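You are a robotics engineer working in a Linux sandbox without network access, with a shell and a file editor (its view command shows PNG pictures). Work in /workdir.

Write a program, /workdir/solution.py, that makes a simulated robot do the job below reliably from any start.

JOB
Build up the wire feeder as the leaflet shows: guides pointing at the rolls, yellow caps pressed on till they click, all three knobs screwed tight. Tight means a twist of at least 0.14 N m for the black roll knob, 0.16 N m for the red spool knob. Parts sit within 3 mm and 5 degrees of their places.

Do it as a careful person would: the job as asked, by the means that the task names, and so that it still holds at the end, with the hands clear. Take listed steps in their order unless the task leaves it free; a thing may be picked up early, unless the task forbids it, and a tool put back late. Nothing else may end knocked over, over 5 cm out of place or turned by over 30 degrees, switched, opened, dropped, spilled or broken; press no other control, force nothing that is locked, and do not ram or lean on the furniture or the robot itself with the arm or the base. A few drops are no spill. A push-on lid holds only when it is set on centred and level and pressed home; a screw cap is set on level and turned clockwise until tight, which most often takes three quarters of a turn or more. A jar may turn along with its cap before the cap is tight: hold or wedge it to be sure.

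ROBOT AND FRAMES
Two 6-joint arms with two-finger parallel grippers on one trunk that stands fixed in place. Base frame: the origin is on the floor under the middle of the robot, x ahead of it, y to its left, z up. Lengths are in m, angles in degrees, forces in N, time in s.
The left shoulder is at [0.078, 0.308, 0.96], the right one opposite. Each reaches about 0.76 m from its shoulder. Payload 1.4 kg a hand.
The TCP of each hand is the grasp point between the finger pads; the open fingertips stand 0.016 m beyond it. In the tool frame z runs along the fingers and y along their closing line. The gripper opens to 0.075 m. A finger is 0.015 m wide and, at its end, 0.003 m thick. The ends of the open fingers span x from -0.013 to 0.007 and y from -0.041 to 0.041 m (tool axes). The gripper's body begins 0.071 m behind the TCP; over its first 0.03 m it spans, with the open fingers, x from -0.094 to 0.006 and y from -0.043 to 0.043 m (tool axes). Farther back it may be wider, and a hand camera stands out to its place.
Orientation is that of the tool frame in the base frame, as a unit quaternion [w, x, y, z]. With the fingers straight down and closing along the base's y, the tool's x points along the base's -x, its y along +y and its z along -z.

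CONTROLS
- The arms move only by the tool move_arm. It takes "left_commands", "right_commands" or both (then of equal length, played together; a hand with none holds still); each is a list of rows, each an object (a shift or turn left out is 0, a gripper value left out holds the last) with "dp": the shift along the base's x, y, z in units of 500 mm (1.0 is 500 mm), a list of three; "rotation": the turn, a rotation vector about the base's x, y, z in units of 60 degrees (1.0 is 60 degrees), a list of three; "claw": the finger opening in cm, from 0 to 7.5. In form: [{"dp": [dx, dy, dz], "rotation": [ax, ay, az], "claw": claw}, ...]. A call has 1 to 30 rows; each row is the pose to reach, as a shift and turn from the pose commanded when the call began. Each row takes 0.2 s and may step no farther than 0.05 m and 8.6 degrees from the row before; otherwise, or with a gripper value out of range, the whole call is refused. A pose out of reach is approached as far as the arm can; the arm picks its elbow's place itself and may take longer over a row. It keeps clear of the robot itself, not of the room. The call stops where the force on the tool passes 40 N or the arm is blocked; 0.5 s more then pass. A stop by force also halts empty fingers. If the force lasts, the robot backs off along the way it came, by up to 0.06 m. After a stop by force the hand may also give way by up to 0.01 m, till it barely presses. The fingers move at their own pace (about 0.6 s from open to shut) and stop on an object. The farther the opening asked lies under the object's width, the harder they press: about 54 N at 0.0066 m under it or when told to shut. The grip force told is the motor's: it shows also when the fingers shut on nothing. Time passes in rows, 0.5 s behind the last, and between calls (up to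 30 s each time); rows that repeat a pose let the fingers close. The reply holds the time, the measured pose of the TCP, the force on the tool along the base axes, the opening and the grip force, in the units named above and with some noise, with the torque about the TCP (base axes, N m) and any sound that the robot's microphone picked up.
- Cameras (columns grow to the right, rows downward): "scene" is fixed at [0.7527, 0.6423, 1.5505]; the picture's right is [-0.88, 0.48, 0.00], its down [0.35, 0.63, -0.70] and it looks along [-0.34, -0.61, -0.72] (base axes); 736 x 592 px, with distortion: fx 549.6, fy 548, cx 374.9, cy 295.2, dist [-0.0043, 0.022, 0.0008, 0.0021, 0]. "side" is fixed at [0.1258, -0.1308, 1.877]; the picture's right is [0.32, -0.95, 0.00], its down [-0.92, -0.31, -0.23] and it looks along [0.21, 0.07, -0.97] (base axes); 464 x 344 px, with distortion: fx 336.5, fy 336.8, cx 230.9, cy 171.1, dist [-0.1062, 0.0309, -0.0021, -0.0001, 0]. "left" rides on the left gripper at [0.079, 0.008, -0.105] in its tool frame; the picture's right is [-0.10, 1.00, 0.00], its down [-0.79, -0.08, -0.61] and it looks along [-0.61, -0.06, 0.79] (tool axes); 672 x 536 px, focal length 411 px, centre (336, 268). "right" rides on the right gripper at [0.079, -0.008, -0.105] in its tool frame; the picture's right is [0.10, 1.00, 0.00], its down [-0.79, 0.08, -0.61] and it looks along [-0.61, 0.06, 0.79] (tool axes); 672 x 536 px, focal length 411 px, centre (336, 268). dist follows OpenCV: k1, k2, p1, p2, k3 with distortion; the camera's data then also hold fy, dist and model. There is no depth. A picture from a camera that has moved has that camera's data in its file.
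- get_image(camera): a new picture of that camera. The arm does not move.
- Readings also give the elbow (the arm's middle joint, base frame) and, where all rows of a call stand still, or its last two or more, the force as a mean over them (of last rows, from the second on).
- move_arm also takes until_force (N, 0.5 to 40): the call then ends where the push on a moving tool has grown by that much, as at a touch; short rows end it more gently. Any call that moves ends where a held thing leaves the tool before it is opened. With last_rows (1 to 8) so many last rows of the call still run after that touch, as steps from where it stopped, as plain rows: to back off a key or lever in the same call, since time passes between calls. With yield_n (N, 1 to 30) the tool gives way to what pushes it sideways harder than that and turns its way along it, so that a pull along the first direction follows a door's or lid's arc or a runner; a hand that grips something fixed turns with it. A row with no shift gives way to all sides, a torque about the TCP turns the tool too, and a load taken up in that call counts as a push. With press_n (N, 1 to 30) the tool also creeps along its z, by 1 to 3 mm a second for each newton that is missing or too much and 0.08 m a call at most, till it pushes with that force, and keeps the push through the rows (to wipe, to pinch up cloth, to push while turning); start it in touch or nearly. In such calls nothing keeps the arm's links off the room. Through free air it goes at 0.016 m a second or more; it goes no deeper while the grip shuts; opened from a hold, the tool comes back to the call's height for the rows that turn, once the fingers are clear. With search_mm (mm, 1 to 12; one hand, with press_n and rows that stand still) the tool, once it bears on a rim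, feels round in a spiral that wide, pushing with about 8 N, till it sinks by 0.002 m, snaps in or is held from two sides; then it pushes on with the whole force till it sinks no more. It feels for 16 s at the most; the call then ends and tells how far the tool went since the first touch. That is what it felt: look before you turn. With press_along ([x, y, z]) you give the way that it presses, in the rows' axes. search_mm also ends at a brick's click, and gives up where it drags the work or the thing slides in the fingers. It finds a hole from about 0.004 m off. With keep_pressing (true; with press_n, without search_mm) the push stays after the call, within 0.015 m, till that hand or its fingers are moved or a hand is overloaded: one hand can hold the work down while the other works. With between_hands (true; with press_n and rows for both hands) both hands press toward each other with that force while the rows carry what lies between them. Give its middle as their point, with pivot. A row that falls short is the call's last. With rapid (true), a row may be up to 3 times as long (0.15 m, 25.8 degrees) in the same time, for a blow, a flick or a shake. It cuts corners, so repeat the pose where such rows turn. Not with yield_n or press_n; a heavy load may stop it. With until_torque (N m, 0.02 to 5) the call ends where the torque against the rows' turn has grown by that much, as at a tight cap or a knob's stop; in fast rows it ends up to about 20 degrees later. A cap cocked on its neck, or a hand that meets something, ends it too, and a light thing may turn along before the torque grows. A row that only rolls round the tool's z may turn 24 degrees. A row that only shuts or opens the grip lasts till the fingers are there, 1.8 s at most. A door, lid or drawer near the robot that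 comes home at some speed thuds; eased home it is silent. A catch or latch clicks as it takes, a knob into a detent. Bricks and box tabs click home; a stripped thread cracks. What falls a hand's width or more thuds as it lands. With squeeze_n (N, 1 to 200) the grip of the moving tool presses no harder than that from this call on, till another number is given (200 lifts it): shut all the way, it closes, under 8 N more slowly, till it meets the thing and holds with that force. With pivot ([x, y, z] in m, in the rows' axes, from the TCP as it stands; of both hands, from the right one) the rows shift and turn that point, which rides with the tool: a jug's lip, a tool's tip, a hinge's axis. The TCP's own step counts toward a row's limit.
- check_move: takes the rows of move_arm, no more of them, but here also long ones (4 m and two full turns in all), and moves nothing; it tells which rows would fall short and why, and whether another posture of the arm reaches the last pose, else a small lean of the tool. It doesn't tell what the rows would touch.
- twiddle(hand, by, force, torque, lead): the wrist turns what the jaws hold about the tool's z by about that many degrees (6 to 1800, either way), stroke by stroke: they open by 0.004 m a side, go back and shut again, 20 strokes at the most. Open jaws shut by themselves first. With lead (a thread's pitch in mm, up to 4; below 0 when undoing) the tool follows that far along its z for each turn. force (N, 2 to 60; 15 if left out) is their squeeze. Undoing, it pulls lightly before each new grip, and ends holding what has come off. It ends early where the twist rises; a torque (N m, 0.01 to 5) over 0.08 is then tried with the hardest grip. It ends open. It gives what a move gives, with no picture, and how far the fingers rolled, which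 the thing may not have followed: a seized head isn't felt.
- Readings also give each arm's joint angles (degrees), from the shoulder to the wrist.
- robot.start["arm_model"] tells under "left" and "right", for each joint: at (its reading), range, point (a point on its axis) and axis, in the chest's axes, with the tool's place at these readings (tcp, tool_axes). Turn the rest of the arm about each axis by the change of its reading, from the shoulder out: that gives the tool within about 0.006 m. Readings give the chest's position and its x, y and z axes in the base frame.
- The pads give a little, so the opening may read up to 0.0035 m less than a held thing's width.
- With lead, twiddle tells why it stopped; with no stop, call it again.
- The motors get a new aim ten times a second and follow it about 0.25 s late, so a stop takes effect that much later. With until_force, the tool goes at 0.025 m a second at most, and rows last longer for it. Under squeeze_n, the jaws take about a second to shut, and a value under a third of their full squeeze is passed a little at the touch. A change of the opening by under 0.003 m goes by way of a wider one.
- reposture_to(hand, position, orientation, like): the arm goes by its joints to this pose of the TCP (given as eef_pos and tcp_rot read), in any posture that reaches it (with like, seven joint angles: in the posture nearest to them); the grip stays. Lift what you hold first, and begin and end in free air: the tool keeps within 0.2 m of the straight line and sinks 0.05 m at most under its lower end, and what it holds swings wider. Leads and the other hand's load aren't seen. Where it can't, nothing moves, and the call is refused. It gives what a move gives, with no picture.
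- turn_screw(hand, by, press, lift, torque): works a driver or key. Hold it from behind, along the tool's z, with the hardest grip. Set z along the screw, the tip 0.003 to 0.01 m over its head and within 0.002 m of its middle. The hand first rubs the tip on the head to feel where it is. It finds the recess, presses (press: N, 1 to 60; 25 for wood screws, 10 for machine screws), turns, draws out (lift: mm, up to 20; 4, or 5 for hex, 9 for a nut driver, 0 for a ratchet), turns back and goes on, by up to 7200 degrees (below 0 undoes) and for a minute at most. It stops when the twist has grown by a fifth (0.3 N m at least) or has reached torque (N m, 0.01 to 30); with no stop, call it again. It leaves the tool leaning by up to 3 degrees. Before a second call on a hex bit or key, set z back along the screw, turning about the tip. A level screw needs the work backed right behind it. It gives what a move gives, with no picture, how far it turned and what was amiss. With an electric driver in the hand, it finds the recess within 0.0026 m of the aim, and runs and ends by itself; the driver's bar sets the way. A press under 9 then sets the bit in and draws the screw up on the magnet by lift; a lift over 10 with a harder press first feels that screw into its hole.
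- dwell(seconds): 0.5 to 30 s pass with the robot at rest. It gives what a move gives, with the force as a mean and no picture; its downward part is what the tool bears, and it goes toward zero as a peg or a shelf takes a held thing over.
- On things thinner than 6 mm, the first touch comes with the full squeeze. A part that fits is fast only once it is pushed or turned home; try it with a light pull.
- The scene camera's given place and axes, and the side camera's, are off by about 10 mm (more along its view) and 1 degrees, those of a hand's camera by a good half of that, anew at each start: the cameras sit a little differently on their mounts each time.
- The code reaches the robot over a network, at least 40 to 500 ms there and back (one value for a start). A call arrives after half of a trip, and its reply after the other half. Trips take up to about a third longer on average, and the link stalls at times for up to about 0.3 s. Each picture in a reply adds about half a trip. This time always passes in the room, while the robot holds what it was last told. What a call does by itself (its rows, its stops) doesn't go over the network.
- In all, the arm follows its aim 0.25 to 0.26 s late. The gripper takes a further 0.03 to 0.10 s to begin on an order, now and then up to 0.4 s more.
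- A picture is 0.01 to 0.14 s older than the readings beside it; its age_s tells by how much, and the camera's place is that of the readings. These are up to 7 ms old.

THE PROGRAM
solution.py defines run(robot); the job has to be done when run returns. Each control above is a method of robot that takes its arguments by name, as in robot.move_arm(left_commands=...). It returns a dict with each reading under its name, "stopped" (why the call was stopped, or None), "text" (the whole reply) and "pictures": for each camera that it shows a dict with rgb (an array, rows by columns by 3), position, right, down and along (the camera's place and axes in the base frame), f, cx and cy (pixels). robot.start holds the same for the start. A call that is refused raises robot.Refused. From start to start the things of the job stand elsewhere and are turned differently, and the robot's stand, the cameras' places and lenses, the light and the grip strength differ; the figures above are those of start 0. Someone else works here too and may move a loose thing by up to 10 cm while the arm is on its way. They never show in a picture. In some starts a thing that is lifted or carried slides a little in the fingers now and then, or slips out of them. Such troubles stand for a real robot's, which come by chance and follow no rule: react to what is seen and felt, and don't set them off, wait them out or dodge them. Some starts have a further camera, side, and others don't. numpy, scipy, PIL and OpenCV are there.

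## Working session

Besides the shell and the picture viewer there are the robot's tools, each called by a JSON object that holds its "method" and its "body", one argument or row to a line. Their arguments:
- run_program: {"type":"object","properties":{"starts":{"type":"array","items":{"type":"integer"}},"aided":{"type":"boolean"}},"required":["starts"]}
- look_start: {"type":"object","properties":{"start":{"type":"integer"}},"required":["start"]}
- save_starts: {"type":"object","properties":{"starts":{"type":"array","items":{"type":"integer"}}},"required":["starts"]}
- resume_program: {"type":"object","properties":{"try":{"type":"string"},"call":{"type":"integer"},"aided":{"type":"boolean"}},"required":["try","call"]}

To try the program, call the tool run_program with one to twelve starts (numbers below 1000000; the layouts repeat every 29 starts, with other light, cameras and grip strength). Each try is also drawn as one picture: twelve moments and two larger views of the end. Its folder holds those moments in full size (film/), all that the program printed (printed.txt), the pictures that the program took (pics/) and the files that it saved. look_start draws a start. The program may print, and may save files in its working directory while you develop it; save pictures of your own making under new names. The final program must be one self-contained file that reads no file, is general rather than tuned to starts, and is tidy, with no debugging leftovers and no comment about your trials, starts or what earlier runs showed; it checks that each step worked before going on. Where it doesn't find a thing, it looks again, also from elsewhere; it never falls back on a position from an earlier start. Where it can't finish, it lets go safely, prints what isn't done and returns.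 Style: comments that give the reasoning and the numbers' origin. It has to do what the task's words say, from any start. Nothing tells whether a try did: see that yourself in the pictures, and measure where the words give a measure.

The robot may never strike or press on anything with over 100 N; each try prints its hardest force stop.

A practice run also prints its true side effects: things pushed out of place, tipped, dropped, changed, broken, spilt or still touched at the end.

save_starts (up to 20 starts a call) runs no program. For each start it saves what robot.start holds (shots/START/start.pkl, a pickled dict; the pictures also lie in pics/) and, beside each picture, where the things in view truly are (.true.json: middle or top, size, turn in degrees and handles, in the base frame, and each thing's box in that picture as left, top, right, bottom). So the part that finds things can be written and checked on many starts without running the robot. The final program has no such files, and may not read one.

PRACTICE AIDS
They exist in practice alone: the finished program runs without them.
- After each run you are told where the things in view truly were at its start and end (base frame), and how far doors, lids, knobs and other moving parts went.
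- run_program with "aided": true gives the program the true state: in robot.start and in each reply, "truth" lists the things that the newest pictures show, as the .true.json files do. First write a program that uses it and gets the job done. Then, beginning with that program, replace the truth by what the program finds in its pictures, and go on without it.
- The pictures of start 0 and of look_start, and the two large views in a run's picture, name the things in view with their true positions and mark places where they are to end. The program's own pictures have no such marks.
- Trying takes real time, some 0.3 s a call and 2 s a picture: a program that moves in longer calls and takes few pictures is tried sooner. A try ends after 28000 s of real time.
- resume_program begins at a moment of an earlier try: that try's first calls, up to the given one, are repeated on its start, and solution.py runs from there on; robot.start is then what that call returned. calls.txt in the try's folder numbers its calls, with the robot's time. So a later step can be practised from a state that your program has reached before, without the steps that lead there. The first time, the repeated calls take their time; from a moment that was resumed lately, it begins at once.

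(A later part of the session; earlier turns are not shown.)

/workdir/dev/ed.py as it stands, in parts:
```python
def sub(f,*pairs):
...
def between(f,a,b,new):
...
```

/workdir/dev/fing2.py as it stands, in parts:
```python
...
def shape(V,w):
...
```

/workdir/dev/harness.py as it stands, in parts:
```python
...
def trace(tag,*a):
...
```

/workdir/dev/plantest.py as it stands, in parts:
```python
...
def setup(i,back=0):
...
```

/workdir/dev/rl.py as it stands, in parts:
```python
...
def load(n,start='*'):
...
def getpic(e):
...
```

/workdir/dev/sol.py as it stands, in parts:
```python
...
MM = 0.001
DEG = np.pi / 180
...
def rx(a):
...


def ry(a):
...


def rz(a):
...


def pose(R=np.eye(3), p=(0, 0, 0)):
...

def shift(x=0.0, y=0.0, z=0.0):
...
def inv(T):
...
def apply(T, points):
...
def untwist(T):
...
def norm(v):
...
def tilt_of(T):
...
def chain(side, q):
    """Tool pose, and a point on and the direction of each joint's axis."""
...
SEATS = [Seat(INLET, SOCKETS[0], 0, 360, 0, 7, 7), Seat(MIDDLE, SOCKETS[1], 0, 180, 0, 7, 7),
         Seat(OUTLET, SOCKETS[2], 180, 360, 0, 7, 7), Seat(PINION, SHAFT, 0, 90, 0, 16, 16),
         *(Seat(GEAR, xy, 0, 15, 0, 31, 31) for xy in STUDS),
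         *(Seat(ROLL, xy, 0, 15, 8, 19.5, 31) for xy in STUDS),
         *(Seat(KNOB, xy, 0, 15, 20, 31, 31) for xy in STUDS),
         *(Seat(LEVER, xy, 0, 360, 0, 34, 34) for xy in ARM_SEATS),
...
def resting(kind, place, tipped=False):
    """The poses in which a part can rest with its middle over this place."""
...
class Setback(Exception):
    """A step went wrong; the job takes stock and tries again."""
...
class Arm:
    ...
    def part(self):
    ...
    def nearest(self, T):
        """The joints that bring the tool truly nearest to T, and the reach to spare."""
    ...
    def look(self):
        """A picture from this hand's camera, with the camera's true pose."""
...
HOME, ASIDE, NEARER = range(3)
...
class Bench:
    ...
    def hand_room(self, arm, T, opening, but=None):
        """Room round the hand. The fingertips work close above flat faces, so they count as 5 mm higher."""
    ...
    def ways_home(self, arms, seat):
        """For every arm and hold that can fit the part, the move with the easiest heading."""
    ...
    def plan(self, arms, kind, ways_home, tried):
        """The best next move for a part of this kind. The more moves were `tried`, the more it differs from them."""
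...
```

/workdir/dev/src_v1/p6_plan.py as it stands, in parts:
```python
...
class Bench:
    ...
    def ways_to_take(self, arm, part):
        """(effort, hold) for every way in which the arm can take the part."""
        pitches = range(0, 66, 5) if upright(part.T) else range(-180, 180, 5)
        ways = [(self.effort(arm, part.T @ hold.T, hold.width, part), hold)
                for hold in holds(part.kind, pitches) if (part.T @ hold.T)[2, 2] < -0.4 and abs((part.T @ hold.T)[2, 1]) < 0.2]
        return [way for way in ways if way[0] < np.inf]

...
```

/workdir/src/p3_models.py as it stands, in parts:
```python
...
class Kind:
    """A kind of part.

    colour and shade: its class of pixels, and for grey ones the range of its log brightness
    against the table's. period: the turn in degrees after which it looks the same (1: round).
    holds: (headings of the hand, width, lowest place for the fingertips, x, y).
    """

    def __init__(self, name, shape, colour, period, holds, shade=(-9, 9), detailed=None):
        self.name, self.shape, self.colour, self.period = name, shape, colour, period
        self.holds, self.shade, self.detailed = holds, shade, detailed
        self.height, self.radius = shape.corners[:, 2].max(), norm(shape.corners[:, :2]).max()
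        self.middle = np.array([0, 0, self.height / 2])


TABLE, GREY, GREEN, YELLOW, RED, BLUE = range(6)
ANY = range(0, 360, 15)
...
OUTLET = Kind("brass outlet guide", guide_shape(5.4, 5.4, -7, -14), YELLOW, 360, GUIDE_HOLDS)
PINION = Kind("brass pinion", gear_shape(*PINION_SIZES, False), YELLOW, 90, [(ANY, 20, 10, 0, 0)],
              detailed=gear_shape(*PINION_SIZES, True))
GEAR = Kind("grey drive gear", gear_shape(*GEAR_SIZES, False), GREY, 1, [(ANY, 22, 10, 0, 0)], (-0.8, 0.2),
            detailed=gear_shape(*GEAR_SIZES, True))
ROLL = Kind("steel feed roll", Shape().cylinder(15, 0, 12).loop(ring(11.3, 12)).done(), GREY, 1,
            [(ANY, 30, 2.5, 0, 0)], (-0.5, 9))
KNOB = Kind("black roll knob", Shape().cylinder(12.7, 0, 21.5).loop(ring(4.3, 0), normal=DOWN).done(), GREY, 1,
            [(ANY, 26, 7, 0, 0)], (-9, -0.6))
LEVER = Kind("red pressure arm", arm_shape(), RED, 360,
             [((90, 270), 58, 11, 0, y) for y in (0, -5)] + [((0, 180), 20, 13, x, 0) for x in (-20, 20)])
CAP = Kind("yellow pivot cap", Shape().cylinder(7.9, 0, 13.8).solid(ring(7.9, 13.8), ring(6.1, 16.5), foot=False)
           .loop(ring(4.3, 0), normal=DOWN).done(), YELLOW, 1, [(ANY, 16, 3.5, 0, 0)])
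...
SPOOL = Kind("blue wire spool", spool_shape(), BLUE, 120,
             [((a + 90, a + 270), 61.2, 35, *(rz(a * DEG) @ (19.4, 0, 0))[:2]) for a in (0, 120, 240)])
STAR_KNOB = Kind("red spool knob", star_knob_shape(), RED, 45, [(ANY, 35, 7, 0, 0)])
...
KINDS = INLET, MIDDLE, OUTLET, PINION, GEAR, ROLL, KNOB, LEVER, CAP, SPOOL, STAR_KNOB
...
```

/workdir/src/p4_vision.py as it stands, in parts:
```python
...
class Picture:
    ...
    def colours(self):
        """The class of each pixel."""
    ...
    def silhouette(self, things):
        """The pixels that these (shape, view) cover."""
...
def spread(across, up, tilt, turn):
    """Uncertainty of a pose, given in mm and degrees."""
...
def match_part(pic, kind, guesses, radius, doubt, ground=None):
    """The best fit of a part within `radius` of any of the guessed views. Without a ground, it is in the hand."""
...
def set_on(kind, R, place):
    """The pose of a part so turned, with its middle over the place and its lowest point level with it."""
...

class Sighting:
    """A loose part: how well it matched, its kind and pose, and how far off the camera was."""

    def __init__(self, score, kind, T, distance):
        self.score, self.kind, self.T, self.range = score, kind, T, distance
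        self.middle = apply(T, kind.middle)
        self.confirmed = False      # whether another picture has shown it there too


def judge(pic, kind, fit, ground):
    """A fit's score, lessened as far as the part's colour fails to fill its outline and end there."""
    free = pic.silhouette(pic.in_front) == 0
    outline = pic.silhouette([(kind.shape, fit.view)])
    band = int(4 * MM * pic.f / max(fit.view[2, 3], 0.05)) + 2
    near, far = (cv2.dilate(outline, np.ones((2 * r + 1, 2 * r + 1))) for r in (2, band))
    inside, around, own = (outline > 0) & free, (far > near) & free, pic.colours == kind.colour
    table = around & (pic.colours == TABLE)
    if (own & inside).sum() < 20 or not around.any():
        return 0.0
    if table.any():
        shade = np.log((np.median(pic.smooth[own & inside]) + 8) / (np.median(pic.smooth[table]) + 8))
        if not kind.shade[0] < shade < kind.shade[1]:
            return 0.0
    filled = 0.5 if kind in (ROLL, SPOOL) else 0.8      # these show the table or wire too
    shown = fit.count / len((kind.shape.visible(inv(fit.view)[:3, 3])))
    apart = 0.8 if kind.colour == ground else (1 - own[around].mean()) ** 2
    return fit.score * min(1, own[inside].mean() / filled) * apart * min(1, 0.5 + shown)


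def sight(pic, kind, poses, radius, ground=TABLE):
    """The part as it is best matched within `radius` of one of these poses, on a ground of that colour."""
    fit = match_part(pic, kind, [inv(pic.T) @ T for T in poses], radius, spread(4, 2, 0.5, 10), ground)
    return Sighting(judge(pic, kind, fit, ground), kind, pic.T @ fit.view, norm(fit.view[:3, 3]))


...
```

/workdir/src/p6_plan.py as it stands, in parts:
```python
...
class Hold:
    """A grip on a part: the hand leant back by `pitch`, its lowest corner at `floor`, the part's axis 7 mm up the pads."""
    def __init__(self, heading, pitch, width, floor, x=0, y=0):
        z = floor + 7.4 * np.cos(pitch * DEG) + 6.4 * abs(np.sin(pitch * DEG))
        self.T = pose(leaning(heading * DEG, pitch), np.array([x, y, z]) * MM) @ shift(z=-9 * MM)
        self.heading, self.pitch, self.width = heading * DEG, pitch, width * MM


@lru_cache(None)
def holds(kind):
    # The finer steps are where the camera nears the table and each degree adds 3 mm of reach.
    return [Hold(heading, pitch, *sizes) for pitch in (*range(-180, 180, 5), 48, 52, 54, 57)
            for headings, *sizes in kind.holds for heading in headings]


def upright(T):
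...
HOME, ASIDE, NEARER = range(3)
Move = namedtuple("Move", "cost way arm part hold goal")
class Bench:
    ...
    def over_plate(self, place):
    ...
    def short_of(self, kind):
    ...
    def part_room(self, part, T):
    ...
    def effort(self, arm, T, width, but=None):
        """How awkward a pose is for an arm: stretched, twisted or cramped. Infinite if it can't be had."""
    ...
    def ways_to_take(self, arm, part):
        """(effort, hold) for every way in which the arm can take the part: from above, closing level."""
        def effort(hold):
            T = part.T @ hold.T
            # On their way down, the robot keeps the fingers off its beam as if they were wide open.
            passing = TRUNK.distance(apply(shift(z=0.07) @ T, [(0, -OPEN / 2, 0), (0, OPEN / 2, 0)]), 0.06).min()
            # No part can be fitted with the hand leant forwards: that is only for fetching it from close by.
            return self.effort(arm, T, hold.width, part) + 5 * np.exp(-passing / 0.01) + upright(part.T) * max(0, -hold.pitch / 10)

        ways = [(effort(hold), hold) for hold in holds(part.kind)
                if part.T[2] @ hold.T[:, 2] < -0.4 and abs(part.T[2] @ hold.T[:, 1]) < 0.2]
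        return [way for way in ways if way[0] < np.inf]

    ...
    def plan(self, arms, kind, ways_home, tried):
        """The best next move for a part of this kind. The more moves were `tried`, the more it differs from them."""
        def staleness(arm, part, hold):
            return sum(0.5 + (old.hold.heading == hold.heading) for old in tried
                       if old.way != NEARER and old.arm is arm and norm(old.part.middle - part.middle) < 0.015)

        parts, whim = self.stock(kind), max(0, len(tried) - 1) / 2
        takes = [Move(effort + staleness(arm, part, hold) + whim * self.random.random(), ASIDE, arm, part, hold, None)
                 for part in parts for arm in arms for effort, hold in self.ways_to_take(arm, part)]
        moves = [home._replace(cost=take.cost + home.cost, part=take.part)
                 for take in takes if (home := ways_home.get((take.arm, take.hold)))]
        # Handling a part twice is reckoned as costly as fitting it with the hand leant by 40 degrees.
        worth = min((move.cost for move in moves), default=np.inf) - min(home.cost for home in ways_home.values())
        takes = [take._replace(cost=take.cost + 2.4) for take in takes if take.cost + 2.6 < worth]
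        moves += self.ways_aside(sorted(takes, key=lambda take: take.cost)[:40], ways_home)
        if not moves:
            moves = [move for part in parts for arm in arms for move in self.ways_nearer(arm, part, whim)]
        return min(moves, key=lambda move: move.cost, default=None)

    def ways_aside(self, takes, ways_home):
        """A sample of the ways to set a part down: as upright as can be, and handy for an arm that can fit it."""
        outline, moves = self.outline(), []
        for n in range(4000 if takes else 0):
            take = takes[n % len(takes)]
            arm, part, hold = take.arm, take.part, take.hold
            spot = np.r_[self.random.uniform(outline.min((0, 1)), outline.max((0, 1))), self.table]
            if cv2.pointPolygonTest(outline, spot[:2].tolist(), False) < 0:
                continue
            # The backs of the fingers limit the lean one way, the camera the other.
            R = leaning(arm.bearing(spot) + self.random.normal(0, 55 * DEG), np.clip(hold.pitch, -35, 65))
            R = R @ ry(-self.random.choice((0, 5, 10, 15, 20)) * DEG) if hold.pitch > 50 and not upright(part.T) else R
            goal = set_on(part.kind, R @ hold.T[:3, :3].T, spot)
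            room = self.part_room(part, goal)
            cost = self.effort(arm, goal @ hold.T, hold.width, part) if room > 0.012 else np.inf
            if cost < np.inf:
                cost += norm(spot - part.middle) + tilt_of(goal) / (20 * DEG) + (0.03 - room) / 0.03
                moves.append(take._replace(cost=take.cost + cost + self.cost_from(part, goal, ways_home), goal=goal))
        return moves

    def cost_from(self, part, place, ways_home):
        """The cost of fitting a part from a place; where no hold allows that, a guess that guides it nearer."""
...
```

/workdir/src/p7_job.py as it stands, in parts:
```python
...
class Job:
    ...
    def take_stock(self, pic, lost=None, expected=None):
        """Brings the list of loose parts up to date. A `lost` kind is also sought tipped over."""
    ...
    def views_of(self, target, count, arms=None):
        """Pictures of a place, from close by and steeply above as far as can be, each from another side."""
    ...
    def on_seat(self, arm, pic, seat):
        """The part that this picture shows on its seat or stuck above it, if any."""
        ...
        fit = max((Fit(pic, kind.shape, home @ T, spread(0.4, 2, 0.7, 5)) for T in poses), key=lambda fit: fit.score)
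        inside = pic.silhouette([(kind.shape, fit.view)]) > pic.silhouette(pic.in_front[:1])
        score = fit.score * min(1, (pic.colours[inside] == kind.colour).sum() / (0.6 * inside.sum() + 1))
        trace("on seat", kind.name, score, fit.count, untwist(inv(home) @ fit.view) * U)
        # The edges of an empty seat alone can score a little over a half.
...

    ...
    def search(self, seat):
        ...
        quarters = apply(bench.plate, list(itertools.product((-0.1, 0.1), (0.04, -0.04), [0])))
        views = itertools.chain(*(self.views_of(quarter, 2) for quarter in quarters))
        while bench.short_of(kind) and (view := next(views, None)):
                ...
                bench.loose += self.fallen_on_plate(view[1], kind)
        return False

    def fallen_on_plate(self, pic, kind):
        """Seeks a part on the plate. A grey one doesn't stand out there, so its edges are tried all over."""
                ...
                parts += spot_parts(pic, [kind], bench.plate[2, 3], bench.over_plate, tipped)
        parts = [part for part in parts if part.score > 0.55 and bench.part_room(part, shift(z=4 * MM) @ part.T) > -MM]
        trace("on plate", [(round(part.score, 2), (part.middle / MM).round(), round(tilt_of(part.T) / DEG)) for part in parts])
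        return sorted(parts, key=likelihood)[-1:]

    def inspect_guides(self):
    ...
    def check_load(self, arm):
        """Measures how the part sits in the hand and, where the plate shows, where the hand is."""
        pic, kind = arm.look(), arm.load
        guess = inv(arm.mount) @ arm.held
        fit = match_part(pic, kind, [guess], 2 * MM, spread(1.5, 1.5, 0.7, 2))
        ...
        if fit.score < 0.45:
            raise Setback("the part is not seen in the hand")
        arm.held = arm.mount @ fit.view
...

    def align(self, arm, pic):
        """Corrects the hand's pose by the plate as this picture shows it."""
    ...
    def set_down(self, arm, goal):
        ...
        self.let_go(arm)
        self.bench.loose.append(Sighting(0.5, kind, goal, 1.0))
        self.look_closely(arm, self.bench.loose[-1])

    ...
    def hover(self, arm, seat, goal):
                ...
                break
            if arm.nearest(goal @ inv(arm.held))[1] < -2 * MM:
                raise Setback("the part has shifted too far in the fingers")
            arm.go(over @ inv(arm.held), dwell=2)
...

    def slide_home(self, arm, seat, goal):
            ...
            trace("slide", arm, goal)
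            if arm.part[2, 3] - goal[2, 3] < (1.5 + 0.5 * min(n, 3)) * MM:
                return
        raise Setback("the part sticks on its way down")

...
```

```bash
cd /workdir/dev; python - <<'E'
from ed import *
sub('p4_vision.py','''class Sighting:
''','''def settled(kind, T):
    """The pose in which a part comes to rest that is let go at T: it rolls on for as long as its middle sinks."""
    side, tilts = np.arctan2(-T[2, 1], -T[2, 0]), np.arange(0, 181, 5) * DEG
    downs = rz(side) @ (np.sin(tilts), 0 * tilts, -np.cos(tilts))
    heights, n = ((kind.shape.corners - kind.middle) @ downs).max(0), np.abs(tilts - tilt_of(T)).argmin()
    while heights[lower := min(max(n - 1, 0), min(n + 1, len(tilts) - 1), key=heights.item)] < heights[n]:
        n = lower
    place = np.r_[apply(T, kind.middle)[:2], apply(T, kind.shape.corners)[:, 2].min()]
    return set_on(kind, T[:3, :3] @ rz(side) @ ry(tilts[n] - tilt_of(T)) @ rz(-side), place)


class Sighting:
''','''def judge(pic, kind, fit, ground):
''','''def filling(pic, kind, view):
    """The share of the part's outline that has its colour, as far as the fingers don't hide it."""
    inside = pic.silhouette([(kind.shape, view)]) > pic.silhouette(pic.in_front[:1])
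    return (pic.colours[inside] == kind.colour).sum() / (inside.sum() + 1)


def judge(pic, kind, fit, ground):
''','''    filled = 0.5 if kind in (ROLL, SPOOL) else 0.8      # these show the table or wire too
''','','''own[inside].mean() / filled)''','''own[inside].mean() / kind.filled)''',
'''    fit = match_part(pic, kind, [inv(pic.T) @ T for T in poses], radius, spread(4, 2, 0.5, 10), ground)
''','''    doubt = spread(4, 2, 0.5, 10) if ground == TABLE else spread(4, 4, 6, 10)       # on the plate it may lean on something
    fit = match_part(pic, kind, [inv(pic.T) @ T for T in poses], radius, doubt, ground)
''')
sub('p3_models.py','''    colour and shade: its class of pixels, and for grey ones the range of its log brightness
    against the table's. period: the turn in degrees after which it looks the same (1: round).
''','''    colour: its class of pixels; filled: the least share of its outline that has it.
    shade: for a grey one, the range of its log brightness against the table's.
    period: the turn in degrees after which it looks the same (1: round).
''','''shade=(-9, 9), detailed=None):''','''shade=(-9, 9), filled=0.8, detailed=None):''',
'''        self.holds, self.shade, self.detailed = holds, shade, detailed''','''        self.holds, self.shade, self.filled, self.detailed = holds, shade, filled, detailed''',
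'''[(ANY, 30, 2.5, 0, 0)], (-0.5, 9))''','''[(ANY, 30, 2.5, 0, 0)], (-0.5, 9), filled=0.5)''',
'''for a in (0, 120, 240)])''','''for a in (0, 120, 240)], filled=0.5)''')
sub('p7_job.py','''        inside = pic.silhouette([(kind.shape, fit.view)]) > pic.silhouette(pic.in_front[:1])
        score = fit.score * min(1, (pic.colours[inside] == kind.colour).sum() / (0.6 * inside.sum() + 1))
''','''        score = fit.score * min(1, filling(pic, kind, fit.view) / 0.6)
''','''            if arm.part[2, 3] - goal[2, 3] < (1.5 + 0.5 * min(n, 3)) * MM:
''','''            miss = (arm.part - goal)[:3, 3]
            if miss[2] < (1.5 + 0.5 * min(n, 3)) * MM and norm(miss[:2]) < 4 * MM:
''','''Sighting(0.5, kind, goal, 1.0)''','''Sighting(0.5, kind, settled(kind, goal), 1.0)''')
between('p7_job.py','''        pic, kind = arm.look(), arm.load
''','''            raise Setback("the part is not seen in the hand")''','''        def matched(poses, radius, doubt):
            fit = match_part(pic, kind, [inv(arm.mount) @ T for T in poses], radius, doubt)
            fit.score *= min(1, filling(pic, kind, fit.view) / kind.filled) ** 2
            return fit

        pic, kind = arm.look(), arm.load
        fit = matched([arm.held], 2 * MM, spread(1.5, 1.5, 0.7, 2))
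        if fit.score < 0.6:
            # It may have slid or swivelled between the pads, or have lain otherwise than it seemed.
            swivels = [[shift(*pivot) @ pose(ry(a * DEG)) @ shift(*-pivot) @ arm.held for a in range(first, first + 30, 6)]
                       for pivot in (np.array([0, 0, 9 * MM]), apply(arm.held, kind.middle)) for first in range(-102, 102, 30)]
            wider = max((matched(poses, 10 * MM, spread(5, 5, 4, 4)) for poses in swivels), key=lambda fit: fit.score)
            if wider.score > fit.score + 0.12:      # the best of many guesses scores a little more by chance
                fit = wider
        trace("held", fit.score, untwist(inv(arm.held) @ arm.mount @ fit.view) * U)
        if fit.score < 0.45:
''')
between('p7_job.py','''        views = itertools.chain(*(self.views_of(quarter, 2)''','''        return False

    def fallen_on_plate''','''        views, fallen = itertools.chain(*(self.views_of(quarter, 2) for quarter in quarters)), []
        while bench.short_of(kind) and all(part.score < 0.65 for part in fallen) and (view := next(views, None)):
            self.align(*view)
            self.take_stock(view[1], kind)
            fallen += self.fallen_on_plate(view[1], kind)
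        if fallen and bench.short_of(kind):
            bench.loose.append(max(fallen, key=likelihood))
''')
sub('p7_job.py','''        parts = [part for part in parts if part.score > 0.55 and bench.part_room(part, shift(z=4 * MM) @ part.T) > -MM]
        trace("on plate", [(round(part.score, 2), (part.middle / MM).round(), round(tilt_of(part.T) / DEG)) for part in parts])
        return sorted(parts, key=likelihood)[-1:]
''','''        trace("on plate", *(np.r_[part.score * 100, part.middle / MM, tilt_of(part.T) / DEG].round() for part in parts if part.score > 0.55))
        return [part for part in parts if part.score > 0.55 and bench.part_room(part, shift(z=4 * MM) @ part.T) > -MM]
''')
sub('p6_plan.py','''        takes = [Move(effort + staleness(arm, part, hold) + whim * self.random.random(), ASIDE, arm, part, hold, None)
                 for part''','''        takes = [Move(effort + reluctance(arm, part, hold) + whim * self.random.random(), ASIDE, arm, part, hold, None)
                 for part''','''        def staleness(arm, part, hold):
            return sum(0.5 + (old.hold.heading == hold.heading) for old in tried
                       if old.way != NEARER and old.arm is arm and norm(old.part.middle - part.middle) < 0.015)
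''','''        def reluctance(arm, part, hold):
            stale = sum(0.5 + (old.hold.heading == hold.heading) for old in tried
                        if old.way != NEARER and old.arm is arm and norm(old.part.middle - part.middle) < 0.015)
            # What has fallen on the plate goes first: it may be in the way of its twin.
            return stale + 10 * any(self.over_plate(other.middle) for other in parts if other is not part)
''','''                cost += norm(spot - part.middle) + tilt_of(goal) / (20 * DEG) + (0.03 - room) / 0.03
                moves.append(take._replace(cost=take.cost + cost + self.cost_from(part, goal, ways_home), goal=goal))
        return moves
''','''                rest = settled(part.kind, goal)
                cost += norm(spot - part.middle) + (tilt_of(goal) + tilt_of(rest)) / (20 * DEG) + (0.03 - room) / 0.03
                cost += self.cost_from(part, rest, ways_home) if upright(rest) else self.cost_of_righting(arm, part, rest)
                moves.append(take._replace(cost=take.cost + cost, goal=goal))
        return moves

    def cost_of_righting(self, arm, part, place):
        """The cost of a further move, with a hold from which the hand can lean till the part stands (or lies, if it is on its head)."""
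        pitches = (-40, 60, 75) if tilt_of(place) < 110 * DEG else (-125, 145)
        return 8 + min([10] + [self.effort(arm, place @ hold.T, hold.width, part) for hold in holds(part.kind, pitches)
                               if hold.suits(place)])
''','''        self.heading, self.pitch, self.width = heading * DEG, pitch, width * MM
''','''        self.heading, self.pitch, self.width = heading * DEG, pitch, width * MM

    def suits(self, T):
        """Whether, on a part at T, the hand comes from above and closes level."""
        return T[2] @ self.T[:, 2] < -0.4 and abs(T[2] @ self.T[:, 1]) < 0.2
''','''def holds(kind):
    # The finer steps are where the camera nears the table and each degree adds 3 mm of reach.
    return [Hold(heading, pitch, *sizes) for pitch in (*range(-180, 180, 5), 48, 52, 54, 57)
            for headings, *sizes in kind.holds for heading in headings]
''','''def holds(kind, pitches=(*range(-180, 180, 5), 48, 52, 54, 57)):
    # The finer steps are where the camera nears the table and each degree adds 3 mm of reach.
    return [Hold(heading, pitch, *sizes) for pitch in pitches for headings, *sizes in kind.holds for heading in headings]
''','''can take the part: from above, closing level."""''','''can take the part."""''','''        ways = [(effort(hold), hold) for hold in holds(part.kind)
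                if part.T[2] @ hold.T[:, 2] < -0.4 and abs(part.T[2] @ hold.T[:, 1]) < 0.2]
''','''        ways = [(effort(hold), hold) for hold in holds(part.kind) if hold.suits(part.T)]
''')
E
python build.py; cat tp.py; cat > t3.py <<'E'
from rl import *
import time,sys
K={k.name:k for k in KINDS}
for kind in (OUTLET,CAP,KNOB,GEAR,ROLL,LEVER,PINION,STAR_KNOB): print(kind.name,[round(tilt_of(settled(kind,set_on(kind,rz(1)@rx(a*DEG),np.array([.4,0,.74]))))/DEG) for a in range(0,181,15)])
for n,s in ((26,'97'),(25,'40'),(25,'1013'),(25,'1012'),(25,'37')):
    L,P=load(n,s);last=None;o=[]
    for k,e in enumerate(P):
        if e.get('load'):
            p=getpic(e);kind=K[e['load']]
            arm=type('A',(),dict(look=lambda:p,load=kind,mount=e['mount'],held=e['held']));J=type('J',(),dict(align=lambda *a:0))
            try:Job.check_load(J,arm);o.append(f"{k}:{tilt_of(inv(e['held'])@arm.held)/DEG:.0f}")
            except Setback:o.append(f'{k}:FAIL')
    print(s,*o)
E
python t3.py
```

```text
from plantest import *
done=set()
for i in range(29):
    job=setup(i,0);b=job.bench;key=tuple((b.plate[:2,3]*100).round())
    if key in done: print(i,key,'same');continue
    done.add(key);b.loose=[];o=''
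    for n,seat in enumerate(SEATS):
        if seat.kind not in KNOBS: continue
        b.fitted=SEATS[:n];o+=' |'
        for slack in(7,16,22):
            best=(-99,'-',0,0)
            for arm,pitch in itertools.product(job.arms,range(10,61,5)):
                place=shift(*b.seated(seat)[:3,3]);circle=[Hold(arm.bearing(place[:3,3])/DEG+t,pitch,seat.kind.holds[0][1],10) for t in range(98,-99,-7)]
                for fine,run in itertools.groupby(circle,lambda h:arm.solve(place@h.T,slack*MM,5*DEG) is not None and b.hand_room(arm,place@h.T,h.width+TURNING_GAP)>4*MM):
                    run=list(run)
                    if fine and len(run)>3: best=max(best,(len(run)-pitch/4,arm.side[0],pitch,len(run)))
            o+=f' {best[1]}{best[2]}:{best[3]}'
    print(i,*map(int,key),o,flush=True)
brass outlet guide [0, 0, 90, 90, 90, 90, 90, 90, 90, 90, 90, 180, 180]
yellow pivot cap [0, 0, 0, 90, 90, 90, 90, 90, 90, 90, 180, 180, 180]
black roll knob [0, 0, 0, 0, 90, 90, 90, 90, 90, 180, 180, 180, 180]
grey drive gear [0, 0, 0, 0, 0, 180, 180, 180, 180, 180, 180, 180, 180]
steel feed roll [0, 0, 0, 0, 0, 90, 90, 90, 180, 180, 180, 180, 180]
red pressure arm [0, 0, 0, 0, 0, 0, 90, 180, 180, 180, 180, 180, 180]
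brass pinion [0, 0, 0, 0, 0, 125, 125, 125, 125, 125, 180, 180, 180]
red spool knob [0, 0, 0, 0, 0, 95, 95, 95, 95, 180, 180, 180, 180]
97 32:1 33:0 36:1 37:0 48:46 49:46 50:43 51:44 52:45 249:1 252:0 253:0 256:0 257:0 260:0 264:1 269:0 277:0 278:0 285:0 286:0 292:0 295:1 296:0 297:0 298:0 301:0 304:1 310:0 317:1 318:0 319:1
40 30:1 31:1 34:0 35:0 38:1 39:0 45:1 49:1 53:1 54:0 55:0 58:1 61:0 66:1 67:0 73:0 74:0 80:1 83:0 84:0 87:1 90:0 95:0 100:1 101:0
1013 30:0 31:1 34:0 37:1 40:1 43:1 46:1 47:0 52:0 57:0 61:1 62:0 69:0 70:0 78:0 79:0 80:0 85:0 86:0 87:0 90:0 95:0 106:2 107:0 108:0 113:0 114:0 115:1
1012 31:1 32:0 37:1 38:1 41:1 42:1 45:1 46:0 49:1 53:1 54:0 55:0 59:0 62:0 66:0 67:0 72:0 73:0 74:0 75:1 76:0 77:1 78:0 79:1 87:1 88:0 89:1 92:0 95:1 98:1 103:0 104:0 105:0 108:0 109:0 110:1
37 30:1 31:0 34:1 37:1 40:0 41:0 44:1 48:0 49:0 50:0 53:0 56:0 57:0 61:1 62:0 67:0 68:0 74:1 75:0 78:1 79:0 80:0 81:0 84:0 87:1 91:0 96:0 97:0
```

```bash
cd /workdir/dev; python - <<'E'
from ed import *
sub('p7_job.py','''            if arm.nearest(goal @ inv(arm.held))[1] < -2 * MM:
''','''            home = goal @ inv(arm.held)
            if arm.nearest(home)[1] < -2 * MM or self.bench.hand_room(arm, home, arm.opening) < -3 * MM or norm(miss[3:5]) > 25 * DEG:
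''')
E
python build.py; cat > t4.py <<'E'
from plantest import *
rg=np.random.default_rng(int(sys.argv[1]))
for i,si in eval(sys.argv[2]):
    job=setup(i);b=job.bench;seat=SEATS[si];kind=seat.kind;W=b.ways_home(job.arms,seat);p0=[p for p in b.loose if p.kind is kind][0];others=[p for p in b.loose if p.kind is not kind]
    for rep in range(4):
        R=resting(kind,np.r_[p0.middle[:2],.74],True);P=R[rg.integers(len(R))];b.loose=others+[Sighting(1,kind,P,.3)];s=f'{tilt_of(P)/DEG:.0f}{P[2,:2].round()}:';tried=[];t=time.time()
        for k in range(6):
            m=b.plan(job.arms,kind,W,tried)
            if not m:s+=' NONE';break
            tried.append(m);b.loose.remove(m.part)
            if m.way==HOME:s+=f' {m.arm.side[0]}H{m.hold.pitch}';break
            r=settled(kind,m.goal);s+=f' {m.arm.side[0]}{getattr(m.hold,"pitch","N")}>{tilt_of(m.goal)/DEG:.0f}/{tilt_of(r)/DEG:.0f}';b.loose.append(Sighting(1,kind,r,.3))
        print(i,kind.name,s,f'{time.time()-t:.0f}s',flush=True)
E
(OMP_NUM_THREADS=1 python t4.py 0 "[(10,2),(10,0),(24,1),(3,12),(5,8)]" > o1.txt &  OMP_NUM_THREADS=1 python t4.py 1 "[(0,0),(7,2),(18,1),(10,12),(9,15),(2,10)]" > o2.txt; wait); cat o1.txt o2.txt
```

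```text
10 brass outlet guide 126[-1.  0.]: lN>126/125 l-180>145/120 l-90>55/50 lH25 20s
10 brass outlet guide 120[ 1. -0.]: l-90>55/50 l-35>0/0 lH15 7s
10 brass outlet guide 120[ 1. -0.]: l-70>35/50 l-40>5/0 lH15 7s
10 brass outlet guide 126[-1.  0.]: l-110>75/45 l-40>5/0 lH5 6s
10 white inlet guide 126[-1.  0.]: l-150>115/125 l-110>75/45 l-35>0/0 lH5 10s
10 white inlet guide 90[ 1. -0.]: rN>90/90 l50>0/0 lH0 6s
10 white inlet guide 90[-0. -1.]: rN>90/90 rN>90/90 rN>90/90 NONE 11s
10 white inlet guide 126[-1.  0.]: rN>126/125 rN>125/125 rN>125/125 NONE 10s
24 green middle guide 46[1. 0.]: l25>0/0 rH15 5s
24 green middle guide 126[-1.  0.]: l-135>100/125 l-75>40/45 rH0 7s
24 green middle guide 126[-1.  0.]: l-85>50/45 l50>0/0 rH20 7s
24 green middle guide 90[-0. -1.]: lN>90/90 lN>90/90 rN>90/90 r-50>15/0 rH15 34s
3 yellow pivot cap 90[ 1. -1.]: l-60>25/0 rH20 5s
3 yellow pivot cap 180[ 0. -0.]: l-150>115/90 l-60>25/0 rH25 10s
3 yellow pivot cap 90[ 1. -1.]: lN>90/90 rN>90/90 rN>90/90 r-80>45/90 r-70>35/0 rH10 31s
3 yellow pivot cap 180[ 0. -0.]: l-150>115/90 l-40>5/0 rH15 10s
5 black roll knob 90[-0. -1.]: l-50>15/0 lH25 5s
5 black roll knob 90[-0. -1.]: l-45>10/0 lH25 5s
5 black roll knob 90[-0. -1.]: l-40>5/0 lH25 5s
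5 black roll knob 90[-0. -1.]: lN>90/90 lH50 12s
0 white inlet guide 120[ 1. -0.]: l-85>50/50 l-25>0/0 lH25 7s
0 white inlet guide 120[ 1. -0.]: l-75>40/50 rH25 6s
0 white inlet guide 46[-1.  0.]: lH25 0s
0 white inlet guide 90[-0. -1.]: r-100>65/90 r-55>20/0 rH20 7s
7 brass outlet guide 90[-0. -1.]: rN>90/90 lN>90/90 lN>90/90 l-90>55/90 l-55>20/0 rH0 30s
7 brass outlet guide 126[-1.  0.]: r-135>100/125 r-115>80/45 rH0 5s
7 brass outlet guide 90[-0. -1.]: r-85>50/90 r-50>15/0 rH10 6s
7 brass outlet guide 90[-0. -1.]: rN>90/90 lN>90/90 lN>90/90 lN>90/90 r-80>45/90 r-75>40/90 31s
18 green middle guide 90[-0. -1.]: l-55>20/0 rH15 4s
18 green middle guide 46[-1.  0.]: lH30 0s
18 green middle guide 90[-0. -1.]: rN>90/90 r-65>30/90 r-80>45/90 r-55>20/0 rH0 19s
18 green middle guide 126[ 1. -0.]: l-95>60/45 rH5 3s
10 yellow pivot cap 180[ 0. -0.]: l-160>125/90 l-50>15/0 lH0 10s
10 yellow pivot cap 180[ 0. -0.]: l-155>120/90 l-45>10/0 lH5 10s
10 yellow pivot cap 90[ 1. -1.]: lN>90/90 NONE 6s
10 yellow pivot cap 180[ 0. -0.]: l-160>125/90 l-40>5/0 lH0 9s
9 red spool knob 96[0. 1.]: r-45>10/0 rH25 4s
9 red spool knob 96[0. 1.]: r-45>10/0 rH25 4s
9 red spool knob 96[0. 1.]: rN>96/95 rN>95/95 rN>95/95 rN>95/95 NONE 59s
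9 red spool knob 180[ 0. -0.]: r-130>95/95 r-45>10/0 rH25 6s
2 red pressure arm 90[-0. -1.]: lN>90/90 l-105>70/90 l-60>25/0 l20>0/0 lH35 18s
2 red pressure arm 90[-1.  1.]: lN>90/90 lN>90/90 lN>90/90 lN>90/90 lN>90/90 rN>90/90 30s
2 red pressure arm 90[-1.  1.]: lN>90/90 lN>90/90 lN>90/90 lN>90/90 lN>90/90 rN>90/90 28s
2 red pressure arm 180[0. 0.]: l-135>100/90 l48>0/0 lH30 7s
```

```bash
cd /workdir; ls; ls src dev; wc -l src/*; cat dev/build.py
```

```text
dev
pics
runs
shots
solution.py
src
start0
v
dev:
D.pkl
LF.pkl
PL.pkl
X0.pkl
ar.py
ba0.pkl
ba0.py
ba1.pkl
ba1.py
ba2.pkl
ba2.py
bias.py
build.py
calls.py
cc.py
dims.py
dist.py
e1.py
e2.py
e3.py
e4.py
e5.py
e6.py
e7.py
e_common.py
ed.py
edge0.py
fing.py
fing2.py
fr.py
fr2.py
fr3.py
fs.pkl
fs.py
g1.pkl
g1.py
g2.py
g3.py
g4.py
geo.py
harness.py
k2.pkl
kfit.py
kfit2.py
kfit3.py
kin0.py
logs.py
lu.py
mont.py
o1.txt
o2.txt
op.py
parts0.py
parts1.pkl
parts1.py
pics.py
pk.py
plantest.py
plates.pkl
plot.py
rl.py
sol.py
sol_old.py
src_v1
src_v2
src_v3
src_v4
src_v5
sync.py
t.py
t2.py
t3.py
t4.py
tg.py
tp.py
tq.py
truth.py
views.py
views15.pkl
wb.pkl
wb.py
wb2.py
wb3.py
wb4.py
wb5.py

src:
p0_head.py
p1_geometry.py
p2_shapes.py
p3_models.py
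p4_vision.py
p5_arm.py
p6_plan.py
p7_job.py
    14 src/p0_head.py
   153 src/p1_geometry.py
   107 src/p2_shapes.py
   161 src/p3_models.py
   342 src/p4_vision.py
   348 src/p5_arm.py
   297 src/p6_plan.py
   716 src/p7_job.py
  2138 total
import glob,sys,re
src=''.join(open(f).read() for f in sorted(glob.glob('/workdir/src/p*.py')))
clean=re.sub(r'^ *trace\(.*\n','',src,flags=re.M)
open('/workdir/dev/sol.py','w').write(clean)
if sys.argv[1:]==['final']: open('/workdir/solution.py','w').write(clean)
elif len(sys.argv)>1: open('/workdir/solution.py','w').write(src+''.join('\n'+open(f).read() for f in sys.argv[1:]))
```

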